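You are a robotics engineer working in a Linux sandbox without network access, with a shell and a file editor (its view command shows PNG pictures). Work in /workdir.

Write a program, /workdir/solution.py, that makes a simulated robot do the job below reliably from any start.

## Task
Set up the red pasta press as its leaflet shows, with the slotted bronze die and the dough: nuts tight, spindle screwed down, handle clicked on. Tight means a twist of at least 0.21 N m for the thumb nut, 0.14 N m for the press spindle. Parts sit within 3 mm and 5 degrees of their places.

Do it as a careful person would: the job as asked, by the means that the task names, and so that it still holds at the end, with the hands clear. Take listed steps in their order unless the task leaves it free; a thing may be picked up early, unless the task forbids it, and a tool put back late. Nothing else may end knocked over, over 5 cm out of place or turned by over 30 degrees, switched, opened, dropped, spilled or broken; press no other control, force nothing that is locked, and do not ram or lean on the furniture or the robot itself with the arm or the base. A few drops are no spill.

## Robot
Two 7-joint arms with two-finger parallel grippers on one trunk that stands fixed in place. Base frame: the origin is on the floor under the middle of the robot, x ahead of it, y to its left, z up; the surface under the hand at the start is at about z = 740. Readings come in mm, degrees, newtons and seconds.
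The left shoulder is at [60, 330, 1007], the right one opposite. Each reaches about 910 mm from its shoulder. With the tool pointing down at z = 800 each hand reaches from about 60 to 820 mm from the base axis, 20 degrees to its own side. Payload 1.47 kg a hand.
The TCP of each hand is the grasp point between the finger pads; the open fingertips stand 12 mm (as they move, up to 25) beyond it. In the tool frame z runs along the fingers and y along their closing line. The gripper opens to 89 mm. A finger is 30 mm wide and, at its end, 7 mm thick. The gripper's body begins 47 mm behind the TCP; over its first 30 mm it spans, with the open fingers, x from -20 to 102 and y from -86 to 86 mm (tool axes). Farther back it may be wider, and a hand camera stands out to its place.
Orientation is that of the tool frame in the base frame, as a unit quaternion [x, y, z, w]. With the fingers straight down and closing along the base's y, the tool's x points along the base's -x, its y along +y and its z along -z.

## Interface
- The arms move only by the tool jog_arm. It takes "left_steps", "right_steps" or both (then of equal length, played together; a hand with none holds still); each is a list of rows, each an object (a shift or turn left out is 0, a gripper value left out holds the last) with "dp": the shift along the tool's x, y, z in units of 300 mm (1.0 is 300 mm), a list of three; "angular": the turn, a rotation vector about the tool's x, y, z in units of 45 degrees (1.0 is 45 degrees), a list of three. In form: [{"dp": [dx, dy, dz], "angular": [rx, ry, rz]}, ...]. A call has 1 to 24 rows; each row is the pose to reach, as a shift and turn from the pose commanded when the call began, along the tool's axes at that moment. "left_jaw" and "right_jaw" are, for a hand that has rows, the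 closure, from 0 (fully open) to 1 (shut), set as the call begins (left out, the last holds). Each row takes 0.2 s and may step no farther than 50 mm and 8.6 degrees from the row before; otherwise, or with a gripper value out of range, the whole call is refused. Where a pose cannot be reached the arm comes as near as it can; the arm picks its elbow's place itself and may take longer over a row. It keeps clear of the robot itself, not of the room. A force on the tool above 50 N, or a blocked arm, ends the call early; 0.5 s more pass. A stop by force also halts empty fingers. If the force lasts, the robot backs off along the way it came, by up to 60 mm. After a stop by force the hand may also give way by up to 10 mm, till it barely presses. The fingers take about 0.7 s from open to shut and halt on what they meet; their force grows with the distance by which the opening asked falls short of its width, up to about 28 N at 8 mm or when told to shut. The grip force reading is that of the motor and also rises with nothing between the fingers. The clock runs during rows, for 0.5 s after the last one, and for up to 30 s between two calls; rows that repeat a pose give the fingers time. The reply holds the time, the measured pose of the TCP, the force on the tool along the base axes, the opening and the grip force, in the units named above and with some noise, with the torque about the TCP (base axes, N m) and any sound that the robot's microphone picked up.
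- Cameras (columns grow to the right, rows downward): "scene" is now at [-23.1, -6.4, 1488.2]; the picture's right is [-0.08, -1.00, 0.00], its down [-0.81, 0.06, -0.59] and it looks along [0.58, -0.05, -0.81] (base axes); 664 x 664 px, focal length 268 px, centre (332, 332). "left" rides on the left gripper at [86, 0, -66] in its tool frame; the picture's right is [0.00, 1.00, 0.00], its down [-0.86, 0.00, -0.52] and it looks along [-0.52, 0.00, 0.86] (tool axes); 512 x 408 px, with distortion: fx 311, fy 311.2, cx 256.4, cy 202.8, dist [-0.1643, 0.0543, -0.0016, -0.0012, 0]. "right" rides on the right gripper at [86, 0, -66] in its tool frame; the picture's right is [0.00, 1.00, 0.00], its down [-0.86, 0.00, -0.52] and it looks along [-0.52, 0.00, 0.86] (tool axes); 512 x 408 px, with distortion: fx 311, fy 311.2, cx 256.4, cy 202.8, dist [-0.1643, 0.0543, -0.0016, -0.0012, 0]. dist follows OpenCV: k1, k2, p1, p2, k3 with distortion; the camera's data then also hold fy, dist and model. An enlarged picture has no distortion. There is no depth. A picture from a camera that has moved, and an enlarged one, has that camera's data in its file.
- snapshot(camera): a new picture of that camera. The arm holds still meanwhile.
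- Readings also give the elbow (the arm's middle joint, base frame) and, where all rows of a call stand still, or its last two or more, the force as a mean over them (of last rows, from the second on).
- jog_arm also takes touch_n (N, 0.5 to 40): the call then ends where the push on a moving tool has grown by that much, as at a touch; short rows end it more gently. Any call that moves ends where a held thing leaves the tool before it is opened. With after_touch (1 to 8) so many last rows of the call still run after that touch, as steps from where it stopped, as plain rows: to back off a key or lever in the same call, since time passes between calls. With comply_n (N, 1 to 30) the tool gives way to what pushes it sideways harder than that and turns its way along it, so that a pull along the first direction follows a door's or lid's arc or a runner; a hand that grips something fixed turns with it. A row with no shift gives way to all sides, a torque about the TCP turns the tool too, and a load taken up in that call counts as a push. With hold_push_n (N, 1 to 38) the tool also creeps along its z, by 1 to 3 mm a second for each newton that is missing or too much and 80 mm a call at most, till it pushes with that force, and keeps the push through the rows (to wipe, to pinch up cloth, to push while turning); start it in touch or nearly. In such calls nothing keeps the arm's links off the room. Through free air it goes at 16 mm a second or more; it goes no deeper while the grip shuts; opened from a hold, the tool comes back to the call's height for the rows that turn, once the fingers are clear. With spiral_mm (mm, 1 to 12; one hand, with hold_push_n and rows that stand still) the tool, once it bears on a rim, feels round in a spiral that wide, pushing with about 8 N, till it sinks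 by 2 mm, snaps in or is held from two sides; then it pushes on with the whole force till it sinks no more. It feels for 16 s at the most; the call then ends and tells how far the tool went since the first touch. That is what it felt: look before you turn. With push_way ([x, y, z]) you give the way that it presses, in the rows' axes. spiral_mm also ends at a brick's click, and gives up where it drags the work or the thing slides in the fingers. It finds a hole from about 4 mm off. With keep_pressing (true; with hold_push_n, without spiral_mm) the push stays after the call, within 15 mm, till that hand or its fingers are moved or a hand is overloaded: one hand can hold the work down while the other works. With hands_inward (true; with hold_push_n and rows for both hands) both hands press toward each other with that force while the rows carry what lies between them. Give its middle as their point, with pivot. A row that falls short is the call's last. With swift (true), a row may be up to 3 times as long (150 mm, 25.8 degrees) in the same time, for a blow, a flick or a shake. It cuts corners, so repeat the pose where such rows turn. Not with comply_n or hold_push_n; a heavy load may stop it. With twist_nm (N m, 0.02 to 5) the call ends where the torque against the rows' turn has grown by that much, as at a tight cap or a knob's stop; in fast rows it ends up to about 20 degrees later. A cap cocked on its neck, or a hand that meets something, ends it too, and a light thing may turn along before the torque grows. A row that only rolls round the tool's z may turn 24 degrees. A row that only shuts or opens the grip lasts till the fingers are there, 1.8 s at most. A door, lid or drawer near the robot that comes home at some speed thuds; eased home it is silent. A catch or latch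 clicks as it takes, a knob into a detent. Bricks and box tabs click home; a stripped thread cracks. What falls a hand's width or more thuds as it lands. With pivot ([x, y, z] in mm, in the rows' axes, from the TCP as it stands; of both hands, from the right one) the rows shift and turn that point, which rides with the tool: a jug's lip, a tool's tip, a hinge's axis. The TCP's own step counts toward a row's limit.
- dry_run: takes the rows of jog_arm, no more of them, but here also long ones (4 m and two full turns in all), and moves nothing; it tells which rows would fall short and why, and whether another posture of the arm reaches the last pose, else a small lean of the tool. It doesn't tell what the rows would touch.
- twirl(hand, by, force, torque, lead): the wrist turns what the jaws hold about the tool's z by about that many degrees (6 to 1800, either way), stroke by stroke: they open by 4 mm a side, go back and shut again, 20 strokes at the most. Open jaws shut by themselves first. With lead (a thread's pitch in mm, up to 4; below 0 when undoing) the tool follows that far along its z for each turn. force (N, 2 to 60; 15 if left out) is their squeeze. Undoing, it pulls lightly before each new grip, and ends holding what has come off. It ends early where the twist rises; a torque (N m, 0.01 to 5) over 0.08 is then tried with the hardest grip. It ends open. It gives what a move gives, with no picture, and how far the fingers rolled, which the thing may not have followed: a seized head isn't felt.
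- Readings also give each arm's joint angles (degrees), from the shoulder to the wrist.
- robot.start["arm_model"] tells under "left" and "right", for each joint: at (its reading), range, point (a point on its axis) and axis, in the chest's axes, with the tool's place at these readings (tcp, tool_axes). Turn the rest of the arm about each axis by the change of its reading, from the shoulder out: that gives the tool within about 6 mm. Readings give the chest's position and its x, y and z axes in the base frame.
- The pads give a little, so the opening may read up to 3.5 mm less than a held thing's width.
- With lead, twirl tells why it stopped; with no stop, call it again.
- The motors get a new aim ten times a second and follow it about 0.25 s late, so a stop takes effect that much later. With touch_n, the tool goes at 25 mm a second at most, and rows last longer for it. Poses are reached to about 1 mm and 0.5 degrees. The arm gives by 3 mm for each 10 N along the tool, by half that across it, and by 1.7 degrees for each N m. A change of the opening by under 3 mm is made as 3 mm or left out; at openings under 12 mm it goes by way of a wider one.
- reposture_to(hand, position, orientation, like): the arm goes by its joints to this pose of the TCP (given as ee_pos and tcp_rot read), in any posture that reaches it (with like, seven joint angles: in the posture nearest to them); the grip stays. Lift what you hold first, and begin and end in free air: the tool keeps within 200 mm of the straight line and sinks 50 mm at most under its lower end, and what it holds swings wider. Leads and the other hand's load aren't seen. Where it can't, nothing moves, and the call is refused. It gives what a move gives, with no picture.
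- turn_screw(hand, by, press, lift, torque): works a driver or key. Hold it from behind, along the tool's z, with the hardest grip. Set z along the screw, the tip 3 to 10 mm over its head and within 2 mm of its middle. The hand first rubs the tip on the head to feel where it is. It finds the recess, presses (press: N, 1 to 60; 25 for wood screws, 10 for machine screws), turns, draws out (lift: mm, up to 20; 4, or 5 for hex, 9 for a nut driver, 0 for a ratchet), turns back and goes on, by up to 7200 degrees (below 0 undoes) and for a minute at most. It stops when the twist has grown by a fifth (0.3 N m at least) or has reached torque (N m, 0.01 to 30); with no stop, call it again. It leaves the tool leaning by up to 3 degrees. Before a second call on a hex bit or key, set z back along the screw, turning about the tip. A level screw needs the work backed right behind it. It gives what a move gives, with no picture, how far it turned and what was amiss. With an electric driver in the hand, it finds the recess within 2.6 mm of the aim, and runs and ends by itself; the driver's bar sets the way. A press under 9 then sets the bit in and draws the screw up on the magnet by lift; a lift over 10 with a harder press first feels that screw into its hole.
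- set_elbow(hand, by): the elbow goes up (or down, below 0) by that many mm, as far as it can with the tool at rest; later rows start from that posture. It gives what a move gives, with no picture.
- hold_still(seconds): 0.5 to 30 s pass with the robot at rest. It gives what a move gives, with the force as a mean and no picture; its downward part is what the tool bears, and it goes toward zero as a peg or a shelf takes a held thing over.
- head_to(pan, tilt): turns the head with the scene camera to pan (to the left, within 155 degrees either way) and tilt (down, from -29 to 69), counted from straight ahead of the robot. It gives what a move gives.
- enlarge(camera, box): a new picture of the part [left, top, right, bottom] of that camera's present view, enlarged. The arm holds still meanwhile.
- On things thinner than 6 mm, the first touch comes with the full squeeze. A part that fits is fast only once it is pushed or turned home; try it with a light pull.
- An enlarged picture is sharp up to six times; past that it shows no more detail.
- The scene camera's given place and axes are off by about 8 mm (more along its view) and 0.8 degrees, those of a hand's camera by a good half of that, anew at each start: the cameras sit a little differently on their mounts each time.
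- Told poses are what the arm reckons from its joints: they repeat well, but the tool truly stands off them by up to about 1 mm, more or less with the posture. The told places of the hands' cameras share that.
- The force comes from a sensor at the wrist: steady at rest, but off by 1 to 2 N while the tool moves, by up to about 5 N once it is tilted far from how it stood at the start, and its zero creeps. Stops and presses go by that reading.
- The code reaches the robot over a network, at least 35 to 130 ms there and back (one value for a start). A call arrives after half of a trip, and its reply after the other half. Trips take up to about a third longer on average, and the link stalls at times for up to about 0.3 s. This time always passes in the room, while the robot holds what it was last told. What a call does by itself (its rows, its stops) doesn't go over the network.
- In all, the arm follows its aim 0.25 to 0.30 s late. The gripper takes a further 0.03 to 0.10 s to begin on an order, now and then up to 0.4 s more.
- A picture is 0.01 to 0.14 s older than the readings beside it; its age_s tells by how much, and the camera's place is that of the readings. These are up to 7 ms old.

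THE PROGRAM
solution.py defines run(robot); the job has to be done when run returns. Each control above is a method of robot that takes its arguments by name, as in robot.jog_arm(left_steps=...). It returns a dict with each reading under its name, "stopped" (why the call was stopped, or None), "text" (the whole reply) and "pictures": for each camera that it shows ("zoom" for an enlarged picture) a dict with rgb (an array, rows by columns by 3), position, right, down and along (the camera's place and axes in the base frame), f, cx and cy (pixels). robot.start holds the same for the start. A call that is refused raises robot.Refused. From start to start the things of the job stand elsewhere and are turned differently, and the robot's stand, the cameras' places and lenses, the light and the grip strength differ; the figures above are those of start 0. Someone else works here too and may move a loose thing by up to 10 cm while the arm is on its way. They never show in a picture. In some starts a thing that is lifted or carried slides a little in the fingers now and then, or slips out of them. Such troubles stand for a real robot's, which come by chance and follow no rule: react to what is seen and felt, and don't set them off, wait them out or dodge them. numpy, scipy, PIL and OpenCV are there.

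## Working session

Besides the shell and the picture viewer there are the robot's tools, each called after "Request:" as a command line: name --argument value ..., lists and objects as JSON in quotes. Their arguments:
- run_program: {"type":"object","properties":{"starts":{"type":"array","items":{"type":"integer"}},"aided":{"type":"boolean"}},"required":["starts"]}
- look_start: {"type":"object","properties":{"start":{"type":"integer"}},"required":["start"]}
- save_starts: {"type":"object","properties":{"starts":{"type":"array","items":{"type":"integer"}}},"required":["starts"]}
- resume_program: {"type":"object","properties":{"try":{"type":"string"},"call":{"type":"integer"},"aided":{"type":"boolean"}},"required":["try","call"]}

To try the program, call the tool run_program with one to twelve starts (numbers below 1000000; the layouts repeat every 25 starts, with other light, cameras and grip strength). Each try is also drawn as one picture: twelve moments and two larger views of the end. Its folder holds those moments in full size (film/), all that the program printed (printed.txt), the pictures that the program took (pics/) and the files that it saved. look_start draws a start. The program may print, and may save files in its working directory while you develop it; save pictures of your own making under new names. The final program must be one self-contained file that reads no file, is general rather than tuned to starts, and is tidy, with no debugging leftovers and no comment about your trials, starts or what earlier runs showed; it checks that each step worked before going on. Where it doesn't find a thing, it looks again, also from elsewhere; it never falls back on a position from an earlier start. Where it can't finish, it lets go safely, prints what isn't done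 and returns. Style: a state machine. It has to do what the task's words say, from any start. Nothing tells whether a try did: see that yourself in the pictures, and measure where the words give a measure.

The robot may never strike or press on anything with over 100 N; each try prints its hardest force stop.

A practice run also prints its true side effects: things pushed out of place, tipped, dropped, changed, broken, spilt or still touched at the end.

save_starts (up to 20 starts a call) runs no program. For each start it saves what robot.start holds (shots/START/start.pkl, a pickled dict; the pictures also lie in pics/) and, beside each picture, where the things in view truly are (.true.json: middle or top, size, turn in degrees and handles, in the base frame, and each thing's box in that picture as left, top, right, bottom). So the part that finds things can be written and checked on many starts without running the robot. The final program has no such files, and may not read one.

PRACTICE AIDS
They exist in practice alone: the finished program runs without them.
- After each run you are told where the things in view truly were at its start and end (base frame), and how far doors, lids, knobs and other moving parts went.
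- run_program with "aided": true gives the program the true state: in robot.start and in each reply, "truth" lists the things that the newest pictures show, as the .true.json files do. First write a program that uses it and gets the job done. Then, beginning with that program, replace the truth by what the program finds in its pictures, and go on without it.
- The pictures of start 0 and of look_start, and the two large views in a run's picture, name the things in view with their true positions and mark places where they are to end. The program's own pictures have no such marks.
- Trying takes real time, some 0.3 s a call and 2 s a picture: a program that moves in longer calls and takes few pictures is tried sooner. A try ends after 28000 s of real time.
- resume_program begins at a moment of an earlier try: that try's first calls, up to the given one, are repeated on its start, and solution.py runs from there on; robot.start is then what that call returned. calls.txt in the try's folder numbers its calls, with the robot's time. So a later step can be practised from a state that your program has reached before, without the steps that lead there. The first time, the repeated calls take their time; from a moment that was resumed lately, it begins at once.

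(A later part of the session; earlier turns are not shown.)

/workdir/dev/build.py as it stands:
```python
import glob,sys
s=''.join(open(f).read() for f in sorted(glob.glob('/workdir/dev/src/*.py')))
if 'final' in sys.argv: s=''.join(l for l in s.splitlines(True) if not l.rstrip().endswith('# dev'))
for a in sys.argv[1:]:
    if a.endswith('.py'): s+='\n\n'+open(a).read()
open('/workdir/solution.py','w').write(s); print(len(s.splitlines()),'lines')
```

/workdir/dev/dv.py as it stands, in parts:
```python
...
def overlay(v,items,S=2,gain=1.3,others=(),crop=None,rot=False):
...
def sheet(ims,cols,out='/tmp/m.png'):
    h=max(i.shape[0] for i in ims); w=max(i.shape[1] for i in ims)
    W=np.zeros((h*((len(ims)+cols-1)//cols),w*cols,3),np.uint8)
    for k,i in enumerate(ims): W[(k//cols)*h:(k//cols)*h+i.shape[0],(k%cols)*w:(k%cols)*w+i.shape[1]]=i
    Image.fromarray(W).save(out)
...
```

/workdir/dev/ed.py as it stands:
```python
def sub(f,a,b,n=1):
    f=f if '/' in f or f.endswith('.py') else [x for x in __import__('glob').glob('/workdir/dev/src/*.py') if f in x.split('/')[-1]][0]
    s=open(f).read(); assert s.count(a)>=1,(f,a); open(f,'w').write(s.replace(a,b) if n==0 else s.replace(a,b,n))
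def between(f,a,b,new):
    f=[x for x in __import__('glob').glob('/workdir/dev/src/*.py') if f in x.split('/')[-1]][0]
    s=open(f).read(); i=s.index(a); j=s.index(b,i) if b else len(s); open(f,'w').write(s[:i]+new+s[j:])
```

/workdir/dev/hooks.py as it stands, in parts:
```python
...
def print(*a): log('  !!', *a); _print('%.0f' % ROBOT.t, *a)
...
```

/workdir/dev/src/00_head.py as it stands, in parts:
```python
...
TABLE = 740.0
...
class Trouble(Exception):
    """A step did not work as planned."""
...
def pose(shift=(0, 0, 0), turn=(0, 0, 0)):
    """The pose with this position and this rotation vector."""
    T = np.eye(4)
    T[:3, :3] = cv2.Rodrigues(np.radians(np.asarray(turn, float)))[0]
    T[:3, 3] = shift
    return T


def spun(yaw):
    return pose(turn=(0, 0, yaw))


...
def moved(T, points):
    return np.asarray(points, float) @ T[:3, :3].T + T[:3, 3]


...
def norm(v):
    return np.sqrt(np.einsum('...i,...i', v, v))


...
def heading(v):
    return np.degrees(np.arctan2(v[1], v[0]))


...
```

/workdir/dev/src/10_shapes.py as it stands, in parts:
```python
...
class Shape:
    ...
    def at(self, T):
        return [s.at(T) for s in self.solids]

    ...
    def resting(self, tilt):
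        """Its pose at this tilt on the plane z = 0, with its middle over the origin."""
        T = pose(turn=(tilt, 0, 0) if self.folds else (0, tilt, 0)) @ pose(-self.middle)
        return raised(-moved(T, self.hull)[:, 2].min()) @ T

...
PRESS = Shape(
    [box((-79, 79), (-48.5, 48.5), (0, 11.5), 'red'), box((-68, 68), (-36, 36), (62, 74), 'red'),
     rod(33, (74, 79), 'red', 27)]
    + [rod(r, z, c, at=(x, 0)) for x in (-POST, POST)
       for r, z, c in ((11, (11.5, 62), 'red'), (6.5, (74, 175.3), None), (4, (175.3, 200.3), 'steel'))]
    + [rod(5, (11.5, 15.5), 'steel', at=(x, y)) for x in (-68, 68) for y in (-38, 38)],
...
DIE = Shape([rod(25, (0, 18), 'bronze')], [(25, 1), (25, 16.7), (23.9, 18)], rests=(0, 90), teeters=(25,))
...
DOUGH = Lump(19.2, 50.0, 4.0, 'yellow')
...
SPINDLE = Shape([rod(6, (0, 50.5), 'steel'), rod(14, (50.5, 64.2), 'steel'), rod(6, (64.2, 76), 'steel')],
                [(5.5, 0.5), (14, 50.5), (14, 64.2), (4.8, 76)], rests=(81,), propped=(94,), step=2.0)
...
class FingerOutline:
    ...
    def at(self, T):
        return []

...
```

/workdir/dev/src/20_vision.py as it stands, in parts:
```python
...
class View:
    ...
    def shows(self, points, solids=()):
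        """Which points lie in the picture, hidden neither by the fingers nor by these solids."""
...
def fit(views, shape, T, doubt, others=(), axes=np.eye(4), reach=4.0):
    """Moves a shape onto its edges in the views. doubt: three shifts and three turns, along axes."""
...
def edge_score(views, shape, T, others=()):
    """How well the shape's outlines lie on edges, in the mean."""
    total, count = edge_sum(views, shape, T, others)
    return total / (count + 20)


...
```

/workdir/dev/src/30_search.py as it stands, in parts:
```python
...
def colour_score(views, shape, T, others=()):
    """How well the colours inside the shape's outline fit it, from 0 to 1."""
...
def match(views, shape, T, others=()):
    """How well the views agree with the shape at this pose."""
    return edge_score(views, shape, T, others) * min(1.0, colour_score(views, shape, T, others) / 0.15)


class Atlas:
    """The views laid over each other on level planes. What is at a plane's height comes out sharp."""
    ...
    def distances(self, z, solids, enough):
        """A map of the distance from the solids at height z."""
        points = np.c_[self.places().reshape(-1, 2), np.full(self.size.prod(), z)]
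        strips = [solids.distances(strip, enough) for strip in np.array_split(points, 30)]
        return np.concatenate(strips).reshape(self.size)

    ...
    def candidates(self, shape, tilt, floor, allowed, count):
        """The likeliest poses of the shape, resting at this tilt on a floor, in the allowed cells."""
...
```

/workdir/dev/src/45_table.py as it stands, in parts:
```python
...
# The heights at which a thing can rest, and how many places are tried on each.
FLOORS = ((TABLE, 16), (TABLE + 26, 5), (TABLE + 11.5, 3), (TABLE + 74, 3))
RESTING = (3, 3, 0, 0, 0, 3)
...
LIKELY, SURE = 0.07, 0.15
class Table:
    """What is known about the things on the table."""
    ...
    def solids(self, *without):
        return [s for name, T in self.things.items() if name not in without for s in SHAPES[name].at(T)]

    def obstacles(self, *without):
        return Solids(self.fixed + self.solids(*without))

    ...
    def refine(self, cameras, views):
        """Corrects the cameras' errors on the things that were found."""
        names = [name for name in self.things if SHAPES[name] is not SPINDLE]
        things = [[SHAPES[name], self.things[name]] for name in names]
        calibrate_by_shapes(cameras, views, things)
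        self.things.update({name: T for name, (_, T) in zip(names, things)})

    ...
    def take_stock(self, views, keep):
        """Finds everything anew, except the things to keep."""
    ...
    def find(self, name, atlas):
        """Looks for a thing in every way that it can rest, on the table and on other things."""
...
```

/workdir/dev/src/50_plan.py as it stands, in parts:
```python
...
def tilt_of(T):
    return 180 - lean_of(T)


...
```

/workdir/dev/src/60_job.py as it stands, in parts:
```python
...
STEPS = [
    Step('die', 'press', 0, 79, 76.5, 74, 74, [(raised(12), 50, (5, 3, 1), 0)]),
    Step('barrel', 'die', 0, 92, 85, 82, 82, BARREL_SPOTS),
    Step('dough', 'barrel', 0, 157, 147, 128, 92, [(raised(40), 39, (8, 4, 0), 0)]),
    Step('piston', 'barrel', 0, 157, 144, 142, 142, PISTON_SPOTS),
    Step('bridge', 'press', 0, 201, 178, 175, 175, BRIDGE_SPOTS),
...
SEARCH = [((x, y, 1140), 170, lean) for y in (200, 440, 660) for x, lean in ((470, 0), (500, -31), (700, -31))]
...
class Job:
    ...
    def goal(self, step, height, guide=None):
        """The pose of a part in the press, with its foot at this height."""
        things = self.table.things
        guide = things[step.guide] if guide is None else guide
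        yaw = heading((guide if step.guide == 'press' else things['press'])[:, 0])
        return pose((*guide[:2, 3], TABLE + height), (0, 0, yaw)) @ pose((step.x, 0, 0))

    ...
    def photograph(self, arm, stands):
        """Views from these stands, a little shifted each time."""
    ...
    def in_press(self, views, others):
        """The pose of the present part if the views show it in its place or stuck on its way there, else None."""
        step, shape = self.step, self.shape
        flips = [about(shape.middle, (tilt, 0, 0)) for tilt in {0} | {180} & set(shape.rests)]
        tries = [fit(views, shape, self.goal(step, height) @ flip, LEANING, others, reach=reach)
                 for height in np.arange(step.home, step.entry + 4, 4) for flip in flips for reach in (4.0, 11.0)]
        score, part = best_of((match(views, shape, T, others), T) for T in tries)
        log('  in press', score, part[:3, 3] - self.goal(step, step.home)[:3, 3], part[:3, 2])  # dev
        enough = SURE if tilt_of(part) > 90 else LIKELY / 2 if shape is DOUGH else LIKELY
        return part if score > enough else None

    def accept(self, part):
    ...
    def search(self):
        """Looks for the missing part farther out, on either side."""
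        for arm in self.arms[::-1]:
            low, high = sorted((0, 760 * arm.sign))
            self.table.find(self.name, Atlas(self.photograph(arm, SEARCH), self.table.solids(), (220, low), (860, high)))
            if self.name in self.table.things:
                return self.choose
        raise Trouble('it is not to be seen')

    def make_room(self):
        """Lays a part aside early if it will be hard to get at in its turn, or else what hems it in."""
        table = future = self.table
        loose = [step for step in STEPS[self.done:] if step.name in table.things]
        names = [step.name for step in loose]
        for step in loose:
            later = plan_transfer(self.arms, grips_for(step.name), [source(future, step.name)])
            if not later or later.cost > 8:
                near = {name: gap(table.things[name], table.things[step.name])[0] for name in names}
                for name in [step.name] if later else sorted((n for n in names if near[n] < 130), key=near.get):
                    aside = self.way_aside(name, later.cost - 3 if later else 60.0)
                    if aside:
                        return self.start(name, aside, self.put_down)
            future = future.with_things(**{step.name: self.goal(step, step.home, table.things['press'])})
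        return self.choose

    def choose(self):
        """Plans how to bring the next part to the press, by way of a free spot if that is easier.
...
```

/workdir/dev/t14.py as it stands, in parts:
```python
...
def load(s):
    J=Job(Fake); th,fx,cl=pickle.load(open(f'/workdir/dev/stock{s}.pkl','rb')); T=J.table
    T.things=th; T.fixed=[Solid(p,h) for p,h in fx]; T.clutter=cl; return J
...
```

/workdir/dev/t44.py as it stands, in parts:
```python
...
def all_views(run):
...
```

View /workdir/runs/035_start83/film.png

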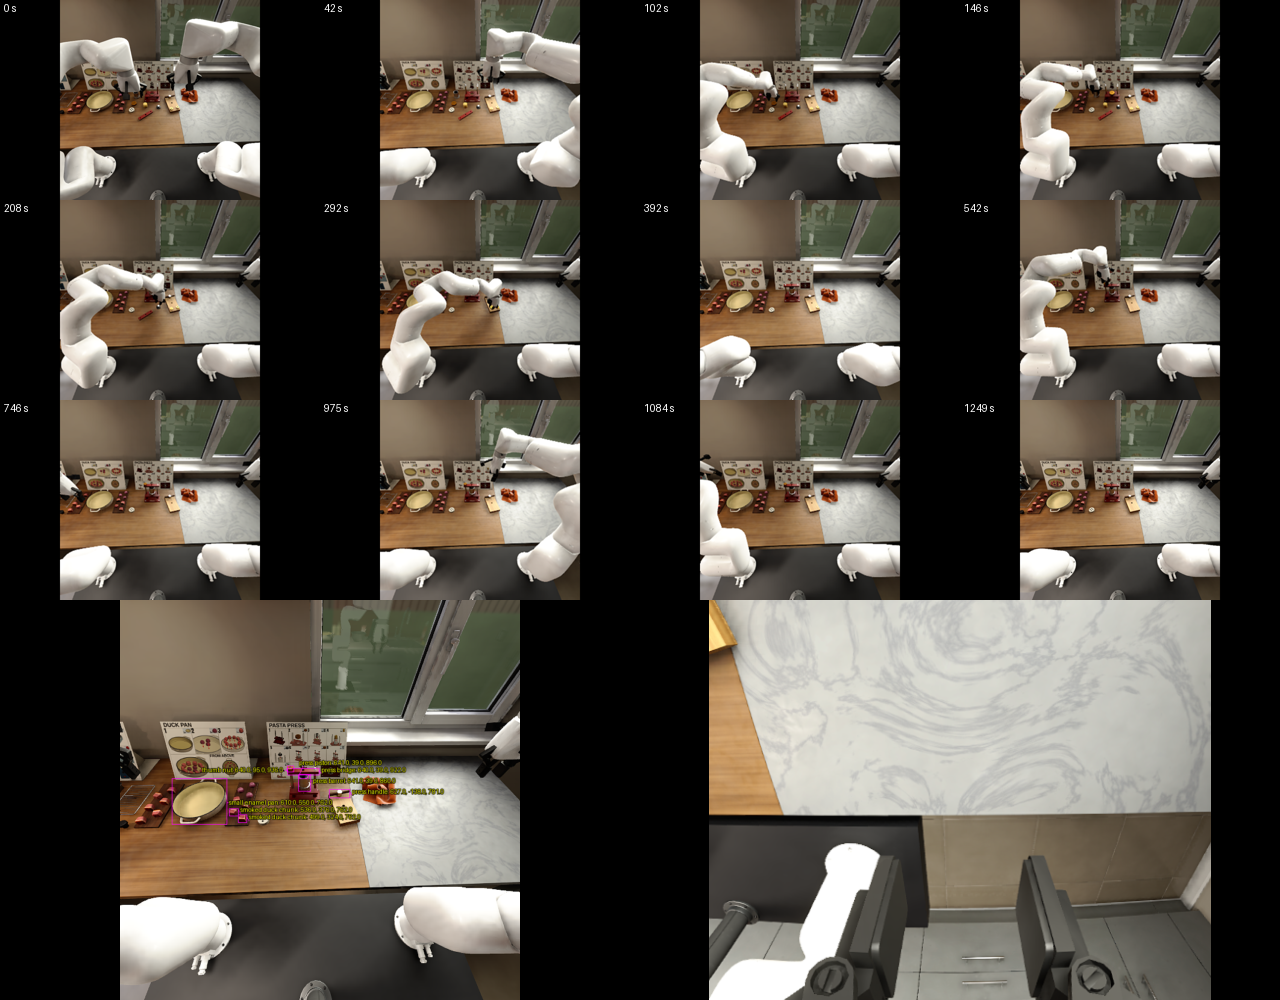

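```bash
cd /workdir/dev; export OMP_NUM_THREADS=1; PYTHONPATH=. python3 - <<'E'
from ed import *
sub('job',"""        enough = SURE if tilt_of(part) > 90 else LIKELY / 2 if shape is DOUGH else LIKELY
        return part if score > enough else None
""","""        return part if score > (LIKELY / 2 if shape is DOUGH else SURE) else None
""")
between('job',"        for arm in self.arms[::-1]:\n            low, high","    def make_room","""        views = [view for arm in self.arms for view in self.photograph(arm, SEARCH)]
        self.table.find(self.name, Atlas(views, self.table.solids(), (220, -760), (860, 760)))
        if self.name not in self.table.things:
            raise Trouble('it is not to be seen')
        return self.choose

""")
sub('table',"FLOORS = ((TABLE, 16), (TABLE + 26, 5), (TABLE + 11.5, 3), (TABLE + 74, 3))","FLOORS = ((TABLE, 16), (TABLE + 26, 5), (TABLE + 11.5, 3), (TABLE + 74, 3), (TABLE + 79, 3), (TABLE + 189, 3))")
E
cat t42.py | head -40; cat t41.py | head -50
```

```text
from dv import *
def first_survey(run):
    fs=sorted(glob.glob(f'/workdir/runs/{run}/pics/*.png')); fs=[f for f in fs if not f.split('/')[-1].startswith('000')][:14]
    C={k:Camera() for k in ('left','right')}
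    return C,[mk(data.load(f),C['left' if 'left' in f else 'right']) for f in fs]
if __name__=='__main__':
    C,vs=first_survey('029_start35'); ims=[]
    for k in C:
        V=[v for v in vs if v.camera is C[k]]
        view=copy.copy(V[0]); view.rgb,view.fingers,view.blurred=np.mean([v.rgb for v in V],axis=0),[],{}
        o=FingerOutline(); fits=[]
        for start in [(0,0,0),*itertools.product((-6,6),repeat=3)]:
            T=fit([view],o,view.tool@pose(start),(9,9,9,.5,.5,.5),axes=view.tool,reach=6.0); fits.append((edge_score([view],o,T),T)); print(k,start,round(fits[-1][0],2),(inv(T)@view.tool)[:3,3])
        ims.append(overlay(view,[(o,max(fits,key=lambda f:f[0])[1])],2,2.0)[350:])
    sheet(ims,1)
from t14 import *
import io,contextlib
def chain(s,name,tilt,xy,yaw,verbose=False):
    J=load(s); k=[x.name for x in STEPS].index(name)
    for st in STEPS[:k]: J.table.things[st.name]=J.goal(st,st.home,J.table.things['press'])
    J.done=k; sh=SHAPES[name]
    T=pose((*xy,TABLE))@spun(yaw)@sh.resting(tilt)
    if J.table.obstacles(name).clearance(moved(T,sh.hull)[moved(T,sh.hull)[:,2]>TABLE+3])<2: return None
    J.table.things[name]=T; out=[]
    for n in range(6):
        try:
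            with contextlib.redirect_stdout(io.StringIO()): J.choose()
        except Trouble as e: return out+['FAIL']
        t=J.transfer
        if J.then==J.seat: return out+['seat %.0f'%t.cost]
        P=t.place.part; tl=tilt_of(P); out.append('^'*int(moved(P,sh.hull)[:,2].min()>TABLE+1)+'%.0f(c%.0f l%.0f/%.0f)'%(tl,t.cost,lean_of(t.pick.part@t.grip.tool),lean_of(P@t.grip.tool)))
        if not np.isclose(tl,sh.rests,atol=1).any() or moved(P,sh.hull)[:,2].min()>TABLE+1: P=pose((*moved(P,sh.middle)[:2],TABLE))@spun(heading(P[:,0] if sh.folds else P[:,2]))@sh.resting(max(r for r in sh.rests if r<tl+1))
        J.table.things[name]=P
    return out+['LOOP']
if __name__=='__main__':
  rng=np.random.default_rng(1)
  for name in sys.argv[1:]:
    name=name.replace('_',' '); sh=SHAPES[name]
    for tilt in sh.rests[1:] or sh.rests:
        for k in range(3):
            while True:
                s=int(rng.integers(13)); xy=rng.uniform((420,-200),(700,220)).round(); yaw=rng.uniform(0,360); t0=time.time()
                r=chain(s,name,tilt,xy,yaw)
                if r: break
            print(name,tilt,s,xy,r,'%.0fs'%(time.time()-t0),flush=True)
```

```bash
cd /workdir/dev; export OMP_NUM_THREADS=1; cat t14.py | head -30; cat > t61.py <<'E'
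from t44 import *
run='035_start79'
C,S=all_views(run); print(len(S))
T=Table(); T.find('press',Atlas(S[0])); T.take_stock(S[0],['press']); T.refine(list(C.values()),S[0])
t0=time.time(); T.take_stock(S[1],['press']); print(time.time()-t0)
sheet([overlay(v,[(DIE,T.things['die'])],4,1.2,T.solids('die'),crop=(np.array([672,-10,828.]),160)) for v in S[1] if v.shows(np.array([[672,-10,828.]]))[0]][:8],4)
E
python3 t61.py | tail -14
```

```text
from dv import *
from t12 import Fake
def load(s):
    J=Job(Fake); th,fx,cl=pickle.load(open(f'/workdir/dev/stock{s}.pkl','rb')); T=J.table
    T.things=th; T.fixed=[Solid(p,h) for p,h in fx]; T.clutter=cl; return J
if __name__=='__main__':
  import io,contextlib
  for s in map(int,sys.argv[1:]):
    J=load(s); print('== start',s); state=J.make_room; t0=time.time(); n=0
    while J.done<9 and n<30:
        n+=1; f=io.StringIO()
        try:
            with contextlib.redirect_stdout(f): state=state()
        except Trouble as e: print('  TROUBLE',J.name,e); break
        if state==J.fetch:
            if J.transfer.cost>4 or J.then==J.put_down: print(f.getvalue(),end='')
            J.table.things[J.name]=J.transfer.place.part; state=J.make_room
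            if J.then==J.seat: J.table.things[J.name]=J.goal(J.step,J.step.home); J.done+=1; state=J.choose
    worst=99
    for arm in J.arms:
        for place, yaw, pitch in SURVEY:
            T = spun(yaw * arm.sign) @ pose(turn=(0, -pitch, 0)) @ DOWN
            X=arm.within_reach(pose(np.multiply(place, (1, arm.sign, 1)) + UP*25 - moved(T, CAMERA)) @ T)
            worst=min(worst,arm.clearance(X,hand_points(OPEN),J.table.obstacles(),99))
    print('   %.0fs survey clearance %.0f'%(time.time()-t0,worst),flush=True)
  found barrel 0.17 [753.34, 182.25, 777.5] [-0.0, -0.0, 1.0] 0.17 [0.04, 0.17]
  found spindle 0.18 [507.67, -151.6, 751.7] [0.05, -0.99, 0.16] 0.18 [0.03, 0.11, 0.06, 0.18]
  found block 0.25 [665.11, -183.49, 753.0] [-0.0, 0.0, 1.0] 0.25 [0.25, 0.16, 0.11]
  found spare die 0.29 [544.79, 179.24, 749.0] [-0.0, -0.0, 1.0] 0.29 [0.29]
  found die 0.26 [671.85, -10.25, 828.0] [-0.0, 0.0, 1.0] 0.26 [0.26]
  found bridge 0.26 [499.83, -65.75, 747.0] [0.0, -0.0, 1.0] 0.26 [0.26, 0.13, 0.11]
  found piston 0.26 [562.6, 17.46, 754.0] [-0.0, -0.0, 1.0] 0.26 [0.04, 0.27]
  found handle 0.23 [733.86, -198.81, 780.7] [-0.0, -0.0, 1.0] 0.23 [0.12, 0.22, 0.11]
  found first nut 0.25 [603.07, -139.58, 773.5] [-0.0, -0.0, 1.0] 0.25 [0.04, 0.26, 0.25]
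  found second nut 0.25 [590.27, -198.23, 773.5] [-0.0, -0.0, 1.0] 0.25 [0.04, 0.25]
  found dough 0.26 [571.03, 112.4, 765.0] [-0.0, 0.0, 1.0] 0.26 [0.26]
  found barrel 0.16 [753.41, 182.33, 777.5] [-0.0, -0.0, 1.0] 0.16 [0.04, 0.16, 0.05]
  found spindle 0.18 [508.64, -151.76, 751.7] [0.02, -0.99, 0.16] 0.18 [0.04, 0.12, 0.07, 0.18]
32.569064140319824
```

View /tmp/m.png

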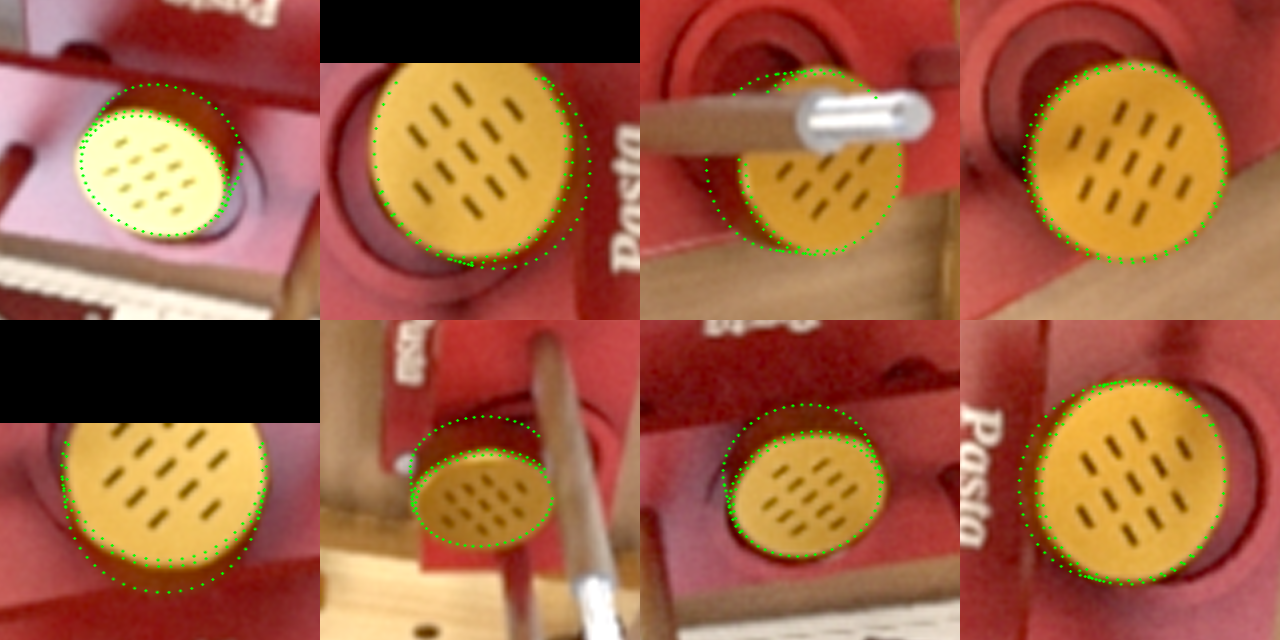

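```bash
cd /workdir/dev; export OMP_NUM_THREADS=1; cat > t62.py <<'E'
from t14 import *
for s,name,off,z in ((4,'die',(-18,0),79),(4,'die',(15,5),79),(0,'die',(-10,10),79),(0,'first nut',(0,25),189),(4,'second nut',(3,0),189)):
    J=load(s); k=[x.name for x in STEPS].index(name)
    for st in STEPS[:k]: J.table.things[st.name]=J.goal(st,st.home,J.table.things['press'])
    J.done=k; J.table.things[name]=pose((*(J.table.things['press'][:2,3]+off),TABLE+z))
    try: J.choose()
    except Trouble as e: print(s,name,e)
E
python3 t62.py; python3 build.py hooks.py
```

```text
   plan die right seat cost 1.0 0.78 2.47 w 50 66 66 [673.0, -10.0, 853.0, -0.0, 0.0, 250.0] [691.0, -10.0, 848.0, -0.0, 0.0, 230.0]
   plan die right seat cost 0.5 2.55 4.29 w 50 66 66 [704.0, -7.0, 850.0, 7.0, -4.0, 60.0] [691.0, -12.0, 845.0, 8.0, 0.0, 90.0]
   plan die right seat cost 0.0 0.12 1.68 w 50 66 66 [629.0, 50.0, 849.0, -0.0, 0.0, 250.0] [639.0, 40.0, 844.0, -0.0, 0.0, 240.0]
   plan first nut left seat cost 0.0 0.15 0.0 w 28 44 44 [639.0, 65.0, 956.0, 0.0, 0.0, 110.0] [639.0, 95.0, 964.0, 0.0, 0.0, 90.0]
   plan second nut right seat cost 0.5 0.54 0.53 w 28 44 44 [691.0, -11.0, 958.0, 4.0, -7.0, 210.0] [688.0, -66.0, 966.0, 4.0, -7.0, 210.0]
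1892 lines
```

Request:
run_program --starts '[86,76,78,84,87,100]'

```text
start 86: the program ran to its end; ended at 1363 s after 647 calls; force stops 0; side effects: none; picture: runs/036_start86/film.png
truly, at the start (base frame, mm): slotted bronze die middle [619.0, 223.0, 749.0], turned -134.0 degrees; press barrel middle [558.0, 129.0, 777.0], turned 112.0 degrees; pasta dough middle [506.0, -177.0, 765.0], turned 13.0 degrees; press piston middle [378.0, -113.0, 754.0], turned 107.0 degrees; press bridge middle [483.0, 58.0, 747.0], turned 87.0 degrees; thumb nut middle [582.0, -91.0, 773.0], turned 94.0 degrees; thumb nut middle [586.0, -151.0, 773.0], turned 94.0 degrees; press spindle middle [386.0, 26.0, 752.0], turned 98.0 degrees; press handle middle [724.0, -111.0, 781.0], turned -86.0 degrees; four-hole die middle [495.0, 230.0, 749.0], turned -90.0 degrees; smoked duck chunk middle [499.0, 324.0, 762.0], turned 87.0 degrees
truly, at the end (base frame, mm): press barrel middle [640.0, 41.0, 859.0], turned 132.0 degrees; press piston middle [639.0, 41.0, 896.0], turned 125.0 degrees; press bridge middle [639.0, 39.0, 922.0], turned 90.0 degrees; thumb nut middle [640.0, -15.0, 936.0], turned 35.0 degrees; thumb nut middle [640.0, 95.0, 936.0], turned 45.0 degrees; press spindle middle [639.0, 39.0, 948.0], turned 177.0 degrees; press handle middle [639.0, 39.0, 990.0], turned -90.0 degrees; smoked duck chunk middle [536.0, 376.0, 762.0], turned -103.0 degrees; small enamel pan middle [610.0, 550.0, 762.0], turned -90.0 degrees; smoked duck chunk middle [499.0, 324.0, 762.0], turned 87.0 degrees
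976 spindle: stopped in row 6 (left hand): the held thing left the tool; the commanded pose is now the measured one
1363 The press is set up.

start 76: the program ran to its end; ended at 1618 s after 685 calls; force stops 0; side effects: none; picture: runs/036_start76/film.png
truly, at the start (base frame, mm): slotted bronze die middle [620.0, 190.0, 749.0], turned -179.0 degrees; press barrel middle [421.0, 50.0, 777.0], turned -94.0 degrees; pasta dough middle [719.0, 143.0, 765.0], turned 8.0 degrees; press piston middle [407.0, -58.0, 754.0], turned 47.0 degrees; press bridge middle [516.0, 80.0, 747.0], turned 112.0 degrees; thumb nut middle [584.0, -82.0, 773.0], turned 79.0 degrees; thumb nut middle [573.0, -141.0, 773.0], turned 79.0 degrees; press spindle middle [701.0, 72.0, 756.0], turned 9.0 degrees; press handle middle [716.0, -138.0, 781.0], turned -101.0 degrees; four-hole die middle [495.0, 230.0, 749.0], turned -90.0 degrees; smoked duck chunk middle [499.0, 324.0, 762.0], turned 87.0 degrees
truly, at the end (base frame, mm): press barrel middle [641.0, 41.0, 859.0], turned -95.0 degrees; press piston middle [641.0, 40.0, 896.0], turned 66.0 degrees; press bridge middle [639.0, 39.0, 922.0], turned 90.0 degrees; thumb nut middle [640.0, 95.0, 936.0], turned -20.0 degrees; thumb nut middle [640.0, -15.0, 936.0], turned 11.0 degrees; press spindle middle [636.0, 271.0, 752.0], turned -124.0 degrees; press handle middle [716.0, -138.0, 781.0], turned -101.0 degrees; smoked duck chunk middle [536.0, 376.0, 762.0], turned -103.0 degrees; small enamel pan middle [610.0, 550.0, 762.0], turned -90.0 degrees; smoked duck chunk middle [499.0, 324.0, 762.0], turned 87.0 degrees
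1039 spindle: the fingers did not shut on it
1258 spindle: the fingers did not shut on it
1492 spindle: stopped in row 10 (left hand): the held thing left the tool; the commanded pose is now the measured one
1609 spindle: the fingers met something on the way in
1618 Not done: spindle, handle

start 78: the program ran to its end; ended at 1273 s after 591 calls; force stops 0; side effects: none; picture: runs/036_start78/film.png
truly, at the start (base frame, mm): slotted bronze die middle [550.0, 180.0, 749.0], turned -171.0 degrees; press barrel middle [608.0, 279.0, 777.0], turned 163.0 degrees; pasta dough middle [440.0, 63.0, 765.0], turned 92.0 degrees; press piston middle [539.0, 58.0, 754.0], turned -32.0 degrees; press bridge middle [722.0, 113.0, 747.0], turned 77.0 degrees; thumb nut middle [585.0, -40.0, 773.0], turned 90.0 degrees; thumb nut middle [585.0, -100.0, 773.0], turned 90.0 degrees; press spindle middle [550.0, -158.0, 752.0], turned -5.0 degrees; press handle middle [725.0, -70.0, 781.0], turned -90.0 degrees; press parts block middle [655.0, -70.0, 758.0], turned -90.0 degrees; four-hole die middle [495.0, 280.0, 749.0], turned -90.0 degrees; napkin middle [682.0, -303.0, 757.0], its own corners [[725.0, -277.0, 741.0], [776.0, -340.0, 741.0], [659.0, -368.0, 741.0], [615.0, -215.0, 741.0]], 27% lying open; smoked duck chunk middle [499.0, 374.0, 762.0], turned 87.0 degrees
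truly, at the end (base frame, mm): press barrel middle [641.0, 89.0, 859.0], turned 123.0 degrees; press piston middle [641.0, 89.0, 896.0], turned -13.0 degrees; press bridge middle [640.0, 89.0, 922.0], turned 90.0 degrees; thumb nut middle [640.0, 35.0, 936.0], turned 32.0 degrees; thumb nut middle [640.0, 145.0, 936.0], turned 51.0 degrees; press spindle middle [640.0, 89.0, 948.0], turned 143.0 degrees; press handle middle [640.0, 89.0, 990.0], turned 90.0 degrees; smoked duck chunk middle [536.0, 426.0, 762.0], turned -103.0 degrees; smoked duck chunk middle [499.0, 374.0, 762.0], turned 87.0 degrees; small enamel pan middle [610.0, 600.0, 762.0], turned -90.0 degrees; smoked duck chunk middle [610.0, 426.0, 762.0], turned 104.0 degrees; smoked duck chunk middle [573.0, 374.0, 762.0], turned 77.0 degrees
1272 The press is set up.

start 84: the program ran to its end; ended at 1262 s after 586 calls; force stops 0; side effects: none; picture: runs/036_start84/film.png
truly, at the start (base frame, mm): slotted bronze die middle [690.0, 152.0, 749.0], turned 119.0 degrees; press barrel middle [523.0, 142.0, 777.0], turned -6.0 degrees; pasta dough middle [613.0, 168.0, 765.0], turned 26.0 degrees; press piston middle [365.0, -18.0, 754.0], turned 43.0 degrees; press bridge middle [435.0, 54.0, 747.0], turned -6.0 degrees; thumb nut middle [579.0, -85.0, 773.0], turned 91.0 degrees; thumb nut middle [579.0, -145.0, 773.0], turned 91.0 degrees; press spindle middle [550.0, -196.0, 752.0], turned -35.0 degrees; press handle middle [719.0, -114.0, 781.0], turned -89.0 degrees; four-hole die middle [495.0, 230.0, 749.0], turned -90.0 degrees; smoked duck chunk middle [499.0, 324.0, 762.0], turned 87.0 degrees; press parts block middle [649.0, -115.0, 758.0], turned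 -89.0 degrees; smoked duck chunk middle [573.0, 324.0, 762.0], turned 77.0 degrees; smoked duck chunk middle [536.0, 376.0, 762.0], turned -103.0 degrees
truly, at the end (base frame, mm): press barrel middle [641.0, 40.0, 859.0], turned -7.0 degrees; press piston middle [642.0, 40.0, 896.0], turned 62.0 degrees; press bridge middle [640.0, 40.0, 922.0], turned -90.0 degrees; thumb nut middle [640.0, 95.0, 936.0], turned 52.0 degrees; thumb nut middle [640.0, -15.0, 936.0], turned 32.0 degrees; press spindle middle [640.0, 40.0, 949.0], turned -161.0 degrees; press handle middle [640.0, 40.0, 990.0], turned -90.0 degrees; smoked duck chunk middle [536.0, 376.0, 762.0], turned -103.0 degrees; small enamel pan middle [610.0, 550.0, 762.0], turned -90.0 degrees; smoked duck chunk middle [499.0, 324.0, 762.0], turned 87.0 degrees
1262 The press is set up.

start 87: the program ran to its end; ended at 1141 s after 513 calls; force stops 0; side effects: none; picture: runs/036_start87/film.png
truly, at the start (base frame, mm): slotted bronze die middle [619.0, 251.0, 749.0], turned -170.0 degrees; press barrel middle [705.0, 241.0, 777.0], turned 29.0 degrees; pasta dough middle [537.0, 84.0, 765.0], turned 56.0 degrees; press piston middle [416.0, -25.0, 754.0], turned -179.0 degrees; press bridge middle [493.0, -65.0, 747.0], turned -87.0 degrees; thumb nut middle [558.0, -102.0, 773.0], turned 97.0 degrees; thumb nut middle [566.0, -162.0, 773.0], turned 97.0 degrees; press spindle middle [560.0, 160.0, 752.0], turned -80.0 degrees; press handle middle [701.0, -115.0, 781.0], turned -83.0 degrees; four-hole die middle [495.0, 230.0, 749.0], turned -90.0 degrees
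truly, at the end (base frame, mm): press barrel middle [641.0, 40.0, 859.0], turned 28.0 degrees; press piston middle [642.0, 40.0, 896.0], turned -159.0 degrees; press bridge middle [640.0, 39.0, 922.0], turned -90.0 degrees; thumb nut middle [640.0, 95.0, 936.0], turned 47.0 degrees; thumb nut middle [640.0, -15.0, 936.0], turned 14.0 degrees; press spindle middle [640.0, 39.0, 948.0], turned -171.0 degrees; press handle middle [640.0, 39.0, 990.0], turned -90.0 degrees; smoked duck chunk middle [536.0, 376.0, 762.0], turned -103.0 degrees; small enamel pan middle [610.0, 550.0, 762.0], turned -90.0 degrees; smoked duck chunk middle [499.0, 324.0, 762.0], turned 87.0 degrees
1141 The press is set up.

start 100: the program ran to its end; ended at 1307 s after 596 calls; force stops 0; side effects: none; picture: runs/036_start100/film.png
truly, at the start (base frame, mm): slotted bronze die middle [590.0, 172.0, 749.0], turned 7.0 degrees; press barrel middle [673.0, 192.0, 777.0], turned -169.0 degrees; pasta dough middle [717.0, 64.0, 765.0], turned -72.0 degrees; press piston middle [477.0, 146.0, 754.0], turned 152.0 degrees; press bridge middle [377.0, -6.0, 747.0], turned 24.0 degrees; thumb nut middle [566.0, -137.0, 773.0], turned 100.0 degrees; thumb nut middle [577.0, -196.0, 773.0], turned 100.0 degrees; press spindle middle [476.0, -170.0, 752.0], turned -179.0 degrees; press handle middle [709.0, -141.0, 781.0], turned -80.0 degrees; four-hole die middle [495.0, 230.0, 749.0], turned -90.0 degrees; smoked duck chunk middle [499.0, 324.0, 762.0], turned 87.0 degrees; smoked duck chunk middle [573.0, 324.0, 762.0], turned 77.0 degrees
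truly, at the end (base frame, mm): press barrel middle [640.0, 40.0, 859.0], turned 147.0 degrees; press piston middle [641.0, 40.0, 896.0], turned 141.0 degrees; press bridge middle [640.0, 39.0, 922.0], turned -90.0 degrees; thumb nut middle [640.0, 95.0, 936.0], turned 48.0 degrees; thumb nut middle [640.0, -15.0, 936.0], turned 53.0 degrees; press spindle middle [640.0, 39.0, 949.0], turned -178.0 degrees; press handle middle [640.0, 39.0, 990.0], turned -90.0 degrees; smoked duck chunk middle [536.0, 376.0, 762.0], turned -103.0 degrees; small enamel pan middle [610.0, 550.0, 762.0], turned -90.0 degrees; smoked duck chunk middle [499.0, 324.0, 762.0], turned 87.0 degrees
116 die: stopped in row 20 (left hand): the held thing left the tool; the commanded pose is now the measured one
1307 The press is set up.
```

```bash
cd /workdir/dev; sed 's/\.0\([], ]\)/\1/g; s/, /,/g' ../runs/036_start76/log.txt | cut -c1-220 | grep -v 'stroke\|pull\|found \(block\|spare\|handle\|bridge\|pist\|first\|second\|dough\|barrel\|die\)' | awk 'NR<30 || /spindle/{p=1} NR>=30 && /fetch (dough|piston|bridge|first|second)/{p=0} p' | head -130
```

```text
0 survey die  [call 0]
   untwist left [39.5,-29.7,-51.9,104.7,-22.8,93.8,-10]
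  fingers 0.44
  fingers 0.47
  found press 0.22 [639.76,39.54,840.15] [0,0,1] 0.22 [0.22]
  found spindle 0.07 [564.04,-382.32,760.29] [0.01,-0.99,0.13] 0.04 [0.04,0.04,0.04,0.04,0.04,0.07]
  cameras [-2.46,2.25,-6.41,0.21,-0.07,-0.35] [1.52,1.52,-6.27,-0.24,-0.31,-0.07] [639.73,39.57,740] 90.1
64.4 make_room die  [call 33]
64.4 choose die  [call 33]
   plan die left seat cost 0 0.02 1.7 w 50 66 66 [620,189,770,0,-0,171] [640,40,844,0,0,120]
64.4 fetch die  [call 33]
   untwist right [14.1,-18.8,-36.6,104.5,-11.2,90.6,-21.1]
   look 0.39 [-0.51,0.11,-0] [-0,0,0]
   grasp 0.73 w 48.4 27.6 [-0.8,-0.5,2.3]
114.4 seat die  [call 43]
   carry 31 60.0
   in hand 0.16 0.3 [-0.19,0.07,5.95] [0.09,-0.09,0] w 47.6 [0,-0.3,-2.9]
123 rethink die  [call 47]
123 seat die  [call 47]
   carry 11 50.0
   in hand 0.32 0.32 [0.12,-0.07,0] [-0.01,0.28,-0] w 47.6 [0,-0.3,-2.7]
   seat (0,0) [-0.93,-0.17]
   touch 0.05 [0,0.3,0.8]
143.6 fasten die  [call 60]
143.6 check die  [call 60]
   check 0.35 [-0.62,-0.3,0] 0.0
143.6 choose die  [call 62]
   plan barrel right seat cost 0 0.01 0.06 w 49 65 65 [421,50,799,-0,0,230] [639,39,881,-0,0,230]
143.6 fetch barrel  [call 62]
   look 0.28 [-0.1,-0.11,0] [0,-0,-0]
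   rival 0.04 0.12 180.0
   grasp 0.75 w 48.4 27.1 [-0.3,0,-0.1]
166.2 seat barrel  [call 72]
   carry 24 10.0
   in hand 0.26 0.26 [-0.27,0.35,-0] [-0.2,0.45,0] w 48.4 [0,0.4,-3.1]
   seat (0,0) [0.54,0.42]
   touch 0.5 [0,-0.2,0.4]
190.4 fasten barrel  [call 86]
190.4 check barrel  [call 86]
   check 0.27 [1.22,1.18,0] -0.0
190.4 choose barrel  [call 88]
   plan dough left seat cost 0 0.01 0.01 w 39 55 55 [719,142,796,0,-0,160] [640,40,924,0,0,150]
915.4 search spindle  [call 416]
  found spindle 0.08 [564.51,-225.25,755.39] [-1,0.04,-0.07] 0.08 [0.05,0.04,0.04,0.08,0.08,0.07]
981.9 choose spindle  [call 457]
   plan spindle right put_down cost 0 0.66 0.33 w 28 44 44 [543,-224,769,-0,-9,178] [441,-15,769,-3,2,240]
981.9 fetch spindle  [call 457]
   look 0.09 [4.96,8.41,-0] [-0,0,1.97]
   rival 0.1 1.1 81.0
   rival 0.1 1.22 81.0
   rival 0.13 1.34 94.0
1018.3 make_room spindle  [call 461]
1018.3 choose spindle  [call 461]
   plan spindle right put_down cost 0 0.63 0.34 w 28 44 44 [587,-218,769,-0,9,180] [459,15,769,3,-2,240]
1018.3 fetch spindle  [call 461]
   look 0.11 [4.89,1.19,0] [-0,0,-0.14]
   rival 0.09 0.74 81.0
   rival 0.09 0.76 81.0
   rival 0.09 0.78 94.0
   grasp 0.67 w 0 22.6 [-0.3,0.2,0.5]
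  !! spindle: the fingers did not shut on it
1039.4 recover spindle  [call 469]
1040.6 survey spindle  [call 470]
   untwist left [17.2,-19.3,-39.2,104.4,-11.9,90.7,-20.4]
  in press 0.02 [0.03,-0.52,1.46] [-0,0.03,1]
  found spindle 0.04 [313.28,-217.89,751.7] [0.99,-0.06,0.16] 0.04 [0.03,0.02,0.02,0.03,0.05,0.02]
1110.4 make_room spindle  [call 505]
1110.4 choose spindle  [call 505]
1110.4 search spindle  [call 505]
   untwist left [12.3,-18.1,-35.6,104.7,-10.4,90,-22]
  found spindle 0.08 [324.42,-225.41,755.39] [-1,0.04,-0.07] 0.08 [0.05,0.04,0.03,0.08,0.08,0.07]
1200.2 choose spindle  [call 544]
   plan spindle right put_down cost 0 0.72 0.33 w 28 44 44 [303,-224,769,-0,-9,177] [441,-15,769,-3,2,240]
1200.2 fetch spindle  [call 544]
   look 0.05 [-2.45,0.28,0] [-0,-0,1.67]
   rival 0.04 0.79 81.0
   rival 0.1 2.04 81.0
   rival 0.13 2.22 94.0
1238.2 make_room spindle  [call 548]
1238.2 choose spindle  [call 548]
   plan spindle right put_down cost 0 0.65 0.34 w 28 44 44 [351,-218,769,-0,9,181] [459,15,769,3,-2,240]
1238.2 fetch spindle  [call 548]
   look 0.09 [-3.7,0.9,0] [-0,0,-0.19]
   rival 0.08 0.9 81.0
   rival 0.08 0.85 81.0
   rival 0.09 0.97 94.0
   grasp 0.41 w 0 22.5 [-0.3,0.6,0.6]
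  !! spindle: the fingers did not shut on it
1258.4 recover spindle  [call 556]
1259.6 survey spindle  [call 557]
  in press 0.04 [7.17,-1.62,17.73] [0.02,-0.01,1]
  found spindle 0.06 [565.95,-378.82,755.39] [0.04,-1,-0.07] 0.05 [0.02,0.06,0.03,0.07,0.04,0.05]
1328.9 make_room spindle  [call 591]
1328.9 choose spindle  [call 591]
1328.9 search spindle  [call 591]
  found spindle 0.14 [699.97,71.32,755.39] [0.44,-0.9,-0.07] 0.14 [0.07,0.02,0.01,0.14,0.06,0.07]
1418 choose spindle  [call 629]
   plan spindle left put_down cost 8.27 8.58 3.18 w 12 19 28 [706,92,773,-46,15,311] [450,-20,771,44,-0,90]
1418 fetch spindle  [call 629]
   look 0.24 [2.23,0.28,0] [0,0,-1.59]
   rival 0.11 0.39 81.0
   rival 0.07 0.22 81.0
   rival 0.06 0.23 94.0
   grasp 0.74 w 11.6 28.2 [-0.4,1,-0.4]
1469.1 put_down spindle  [call 638]
   carry 62 213.4
   text: ['t: 1491.6',"left joints allow a turn about the tool's z of: [300,-50]",'heard: thud','stopped in row 10 (left hand): the held thing left the tool; the commanded pose is now the measured one'] [11.5,67.2,-16.2,
  !! spindle: stopped in row 10 (left hand): the held thing left the tool; the commanded pose is now the measured one
1491.6 recover spindle  [call 639]
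1492.9 survey spindle  [call 640]
  in press 0.03 [0.85,-0.73,-0.24] [-0,0.01,1]
  found spindle 0.14 [636.32,270.18,751.7] [-0.82,0.55,0.16] 0.14 [0.02,0.09,0.06,0.08,0.14]
1560.8 make_room spindle  [call 673]
1560.8 choose spindle  [call 673]
   plan spindle left seat cost 0.75 3.96 7.83 w 28 44 44 [614,285,771,-14,-22,146] [636,53,993,-54,-10,280]
1560.8 fetch spindle  [call 673]
   look 0.21 [-3.13,-3.03,-0] [0,0,-0.93]
   rival 0.07 0.28 81.0
   rival 0.13 0.6 94.0
   rival 0.08 0.36 94.0
   bump 620.7 307.29 749.18 7.02 [-0.2,-0.2,0.1] [0.03,-0.01,0.01] [609,284.5,776.9]
  !! spindle: the fingers met something on the way in
1609.4 give_up spindle  [call 682]
  !! Not done: spindle,handle
```

```bash
cd /workdir/dev; export OMP_NUM_THREADS=1; cat > t63.py <<'E'
from t44 import *
import io,contextlib
run='036_start76'
C,S=all_views(run); print(len(S))
with contextlib.redirect_stdout(io.StringIO()):
    T=Table(); T.find('press',Atlas(S[0])); T.take_stock(S[0],['press']); T.refine(list(C.values()),S[0])
T.things.pop('spindle',None)
vs=S[0]; o=T.solids()
true=pose((701.5,71.6,TABLE))@spun(heading((.44,-.9)))@SPINDLE.resting(94)
true=fit(vs,SPINDLE,true,RESTING,o); print(moved(true,SPINDLE.middle),true[:3,2],match(vs,SPINDLE,true,o),edge_score(vs,SPINDLE,true,o),colour_score(vs,SPINDLE,true,o))
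A=Atlas(vs,PRESS.at(T.things['press'])); ob=T.obstacles()
allowed = (A.distances(TABLE - 3, ob, 1) < 0) & (A.distances(TABLE + 8, ob, 6) >= 6)
for tilt in (81,94):
    for k,X in enumerate(A.candidates(SPINDLE,tilt,TABLE,allowed,200)):
        if norm(moved(X,SPINDLE.middle)[:2]-(701,72))<30: print(tilt,k,moved(X,SPINDLE.middle),X[:3,2],match(vs,SPINDLE,fit(vs,SPINDLE,X,RESTING,o),o))
p=np.array([701,72,756.])
sheet([overlay(v,[(SPINDLE,true)],4,1.2,o,crop=(p,140)) for v in vs if v.shows(p[None])[0]][:12],4)
pickle.dump(T.things,open('/tmp/th76.pkl','wb'))
E
python3 t63.py
```

```text
  fingers 0.44
  fingers 0.47
7
[699.56  72.25 755.39] [ 0.45 -0.89 -0.07] 0.16381708 0.16381708 0.30188274
81 109 [702.   70.  751.7] [ 0.37 -0.91  0.16] 0.12677397
81 127 [696.   82.  751.7] [ 0.46 -0.87  0.16] 0.08223767
94 20 [700.    72.   755.39] [ 0.47 -0.88 -0.07] 0.16382699
94 116 [694.    98.   755.39] [-0.42  0.9  -0.07] 0.045336932
```

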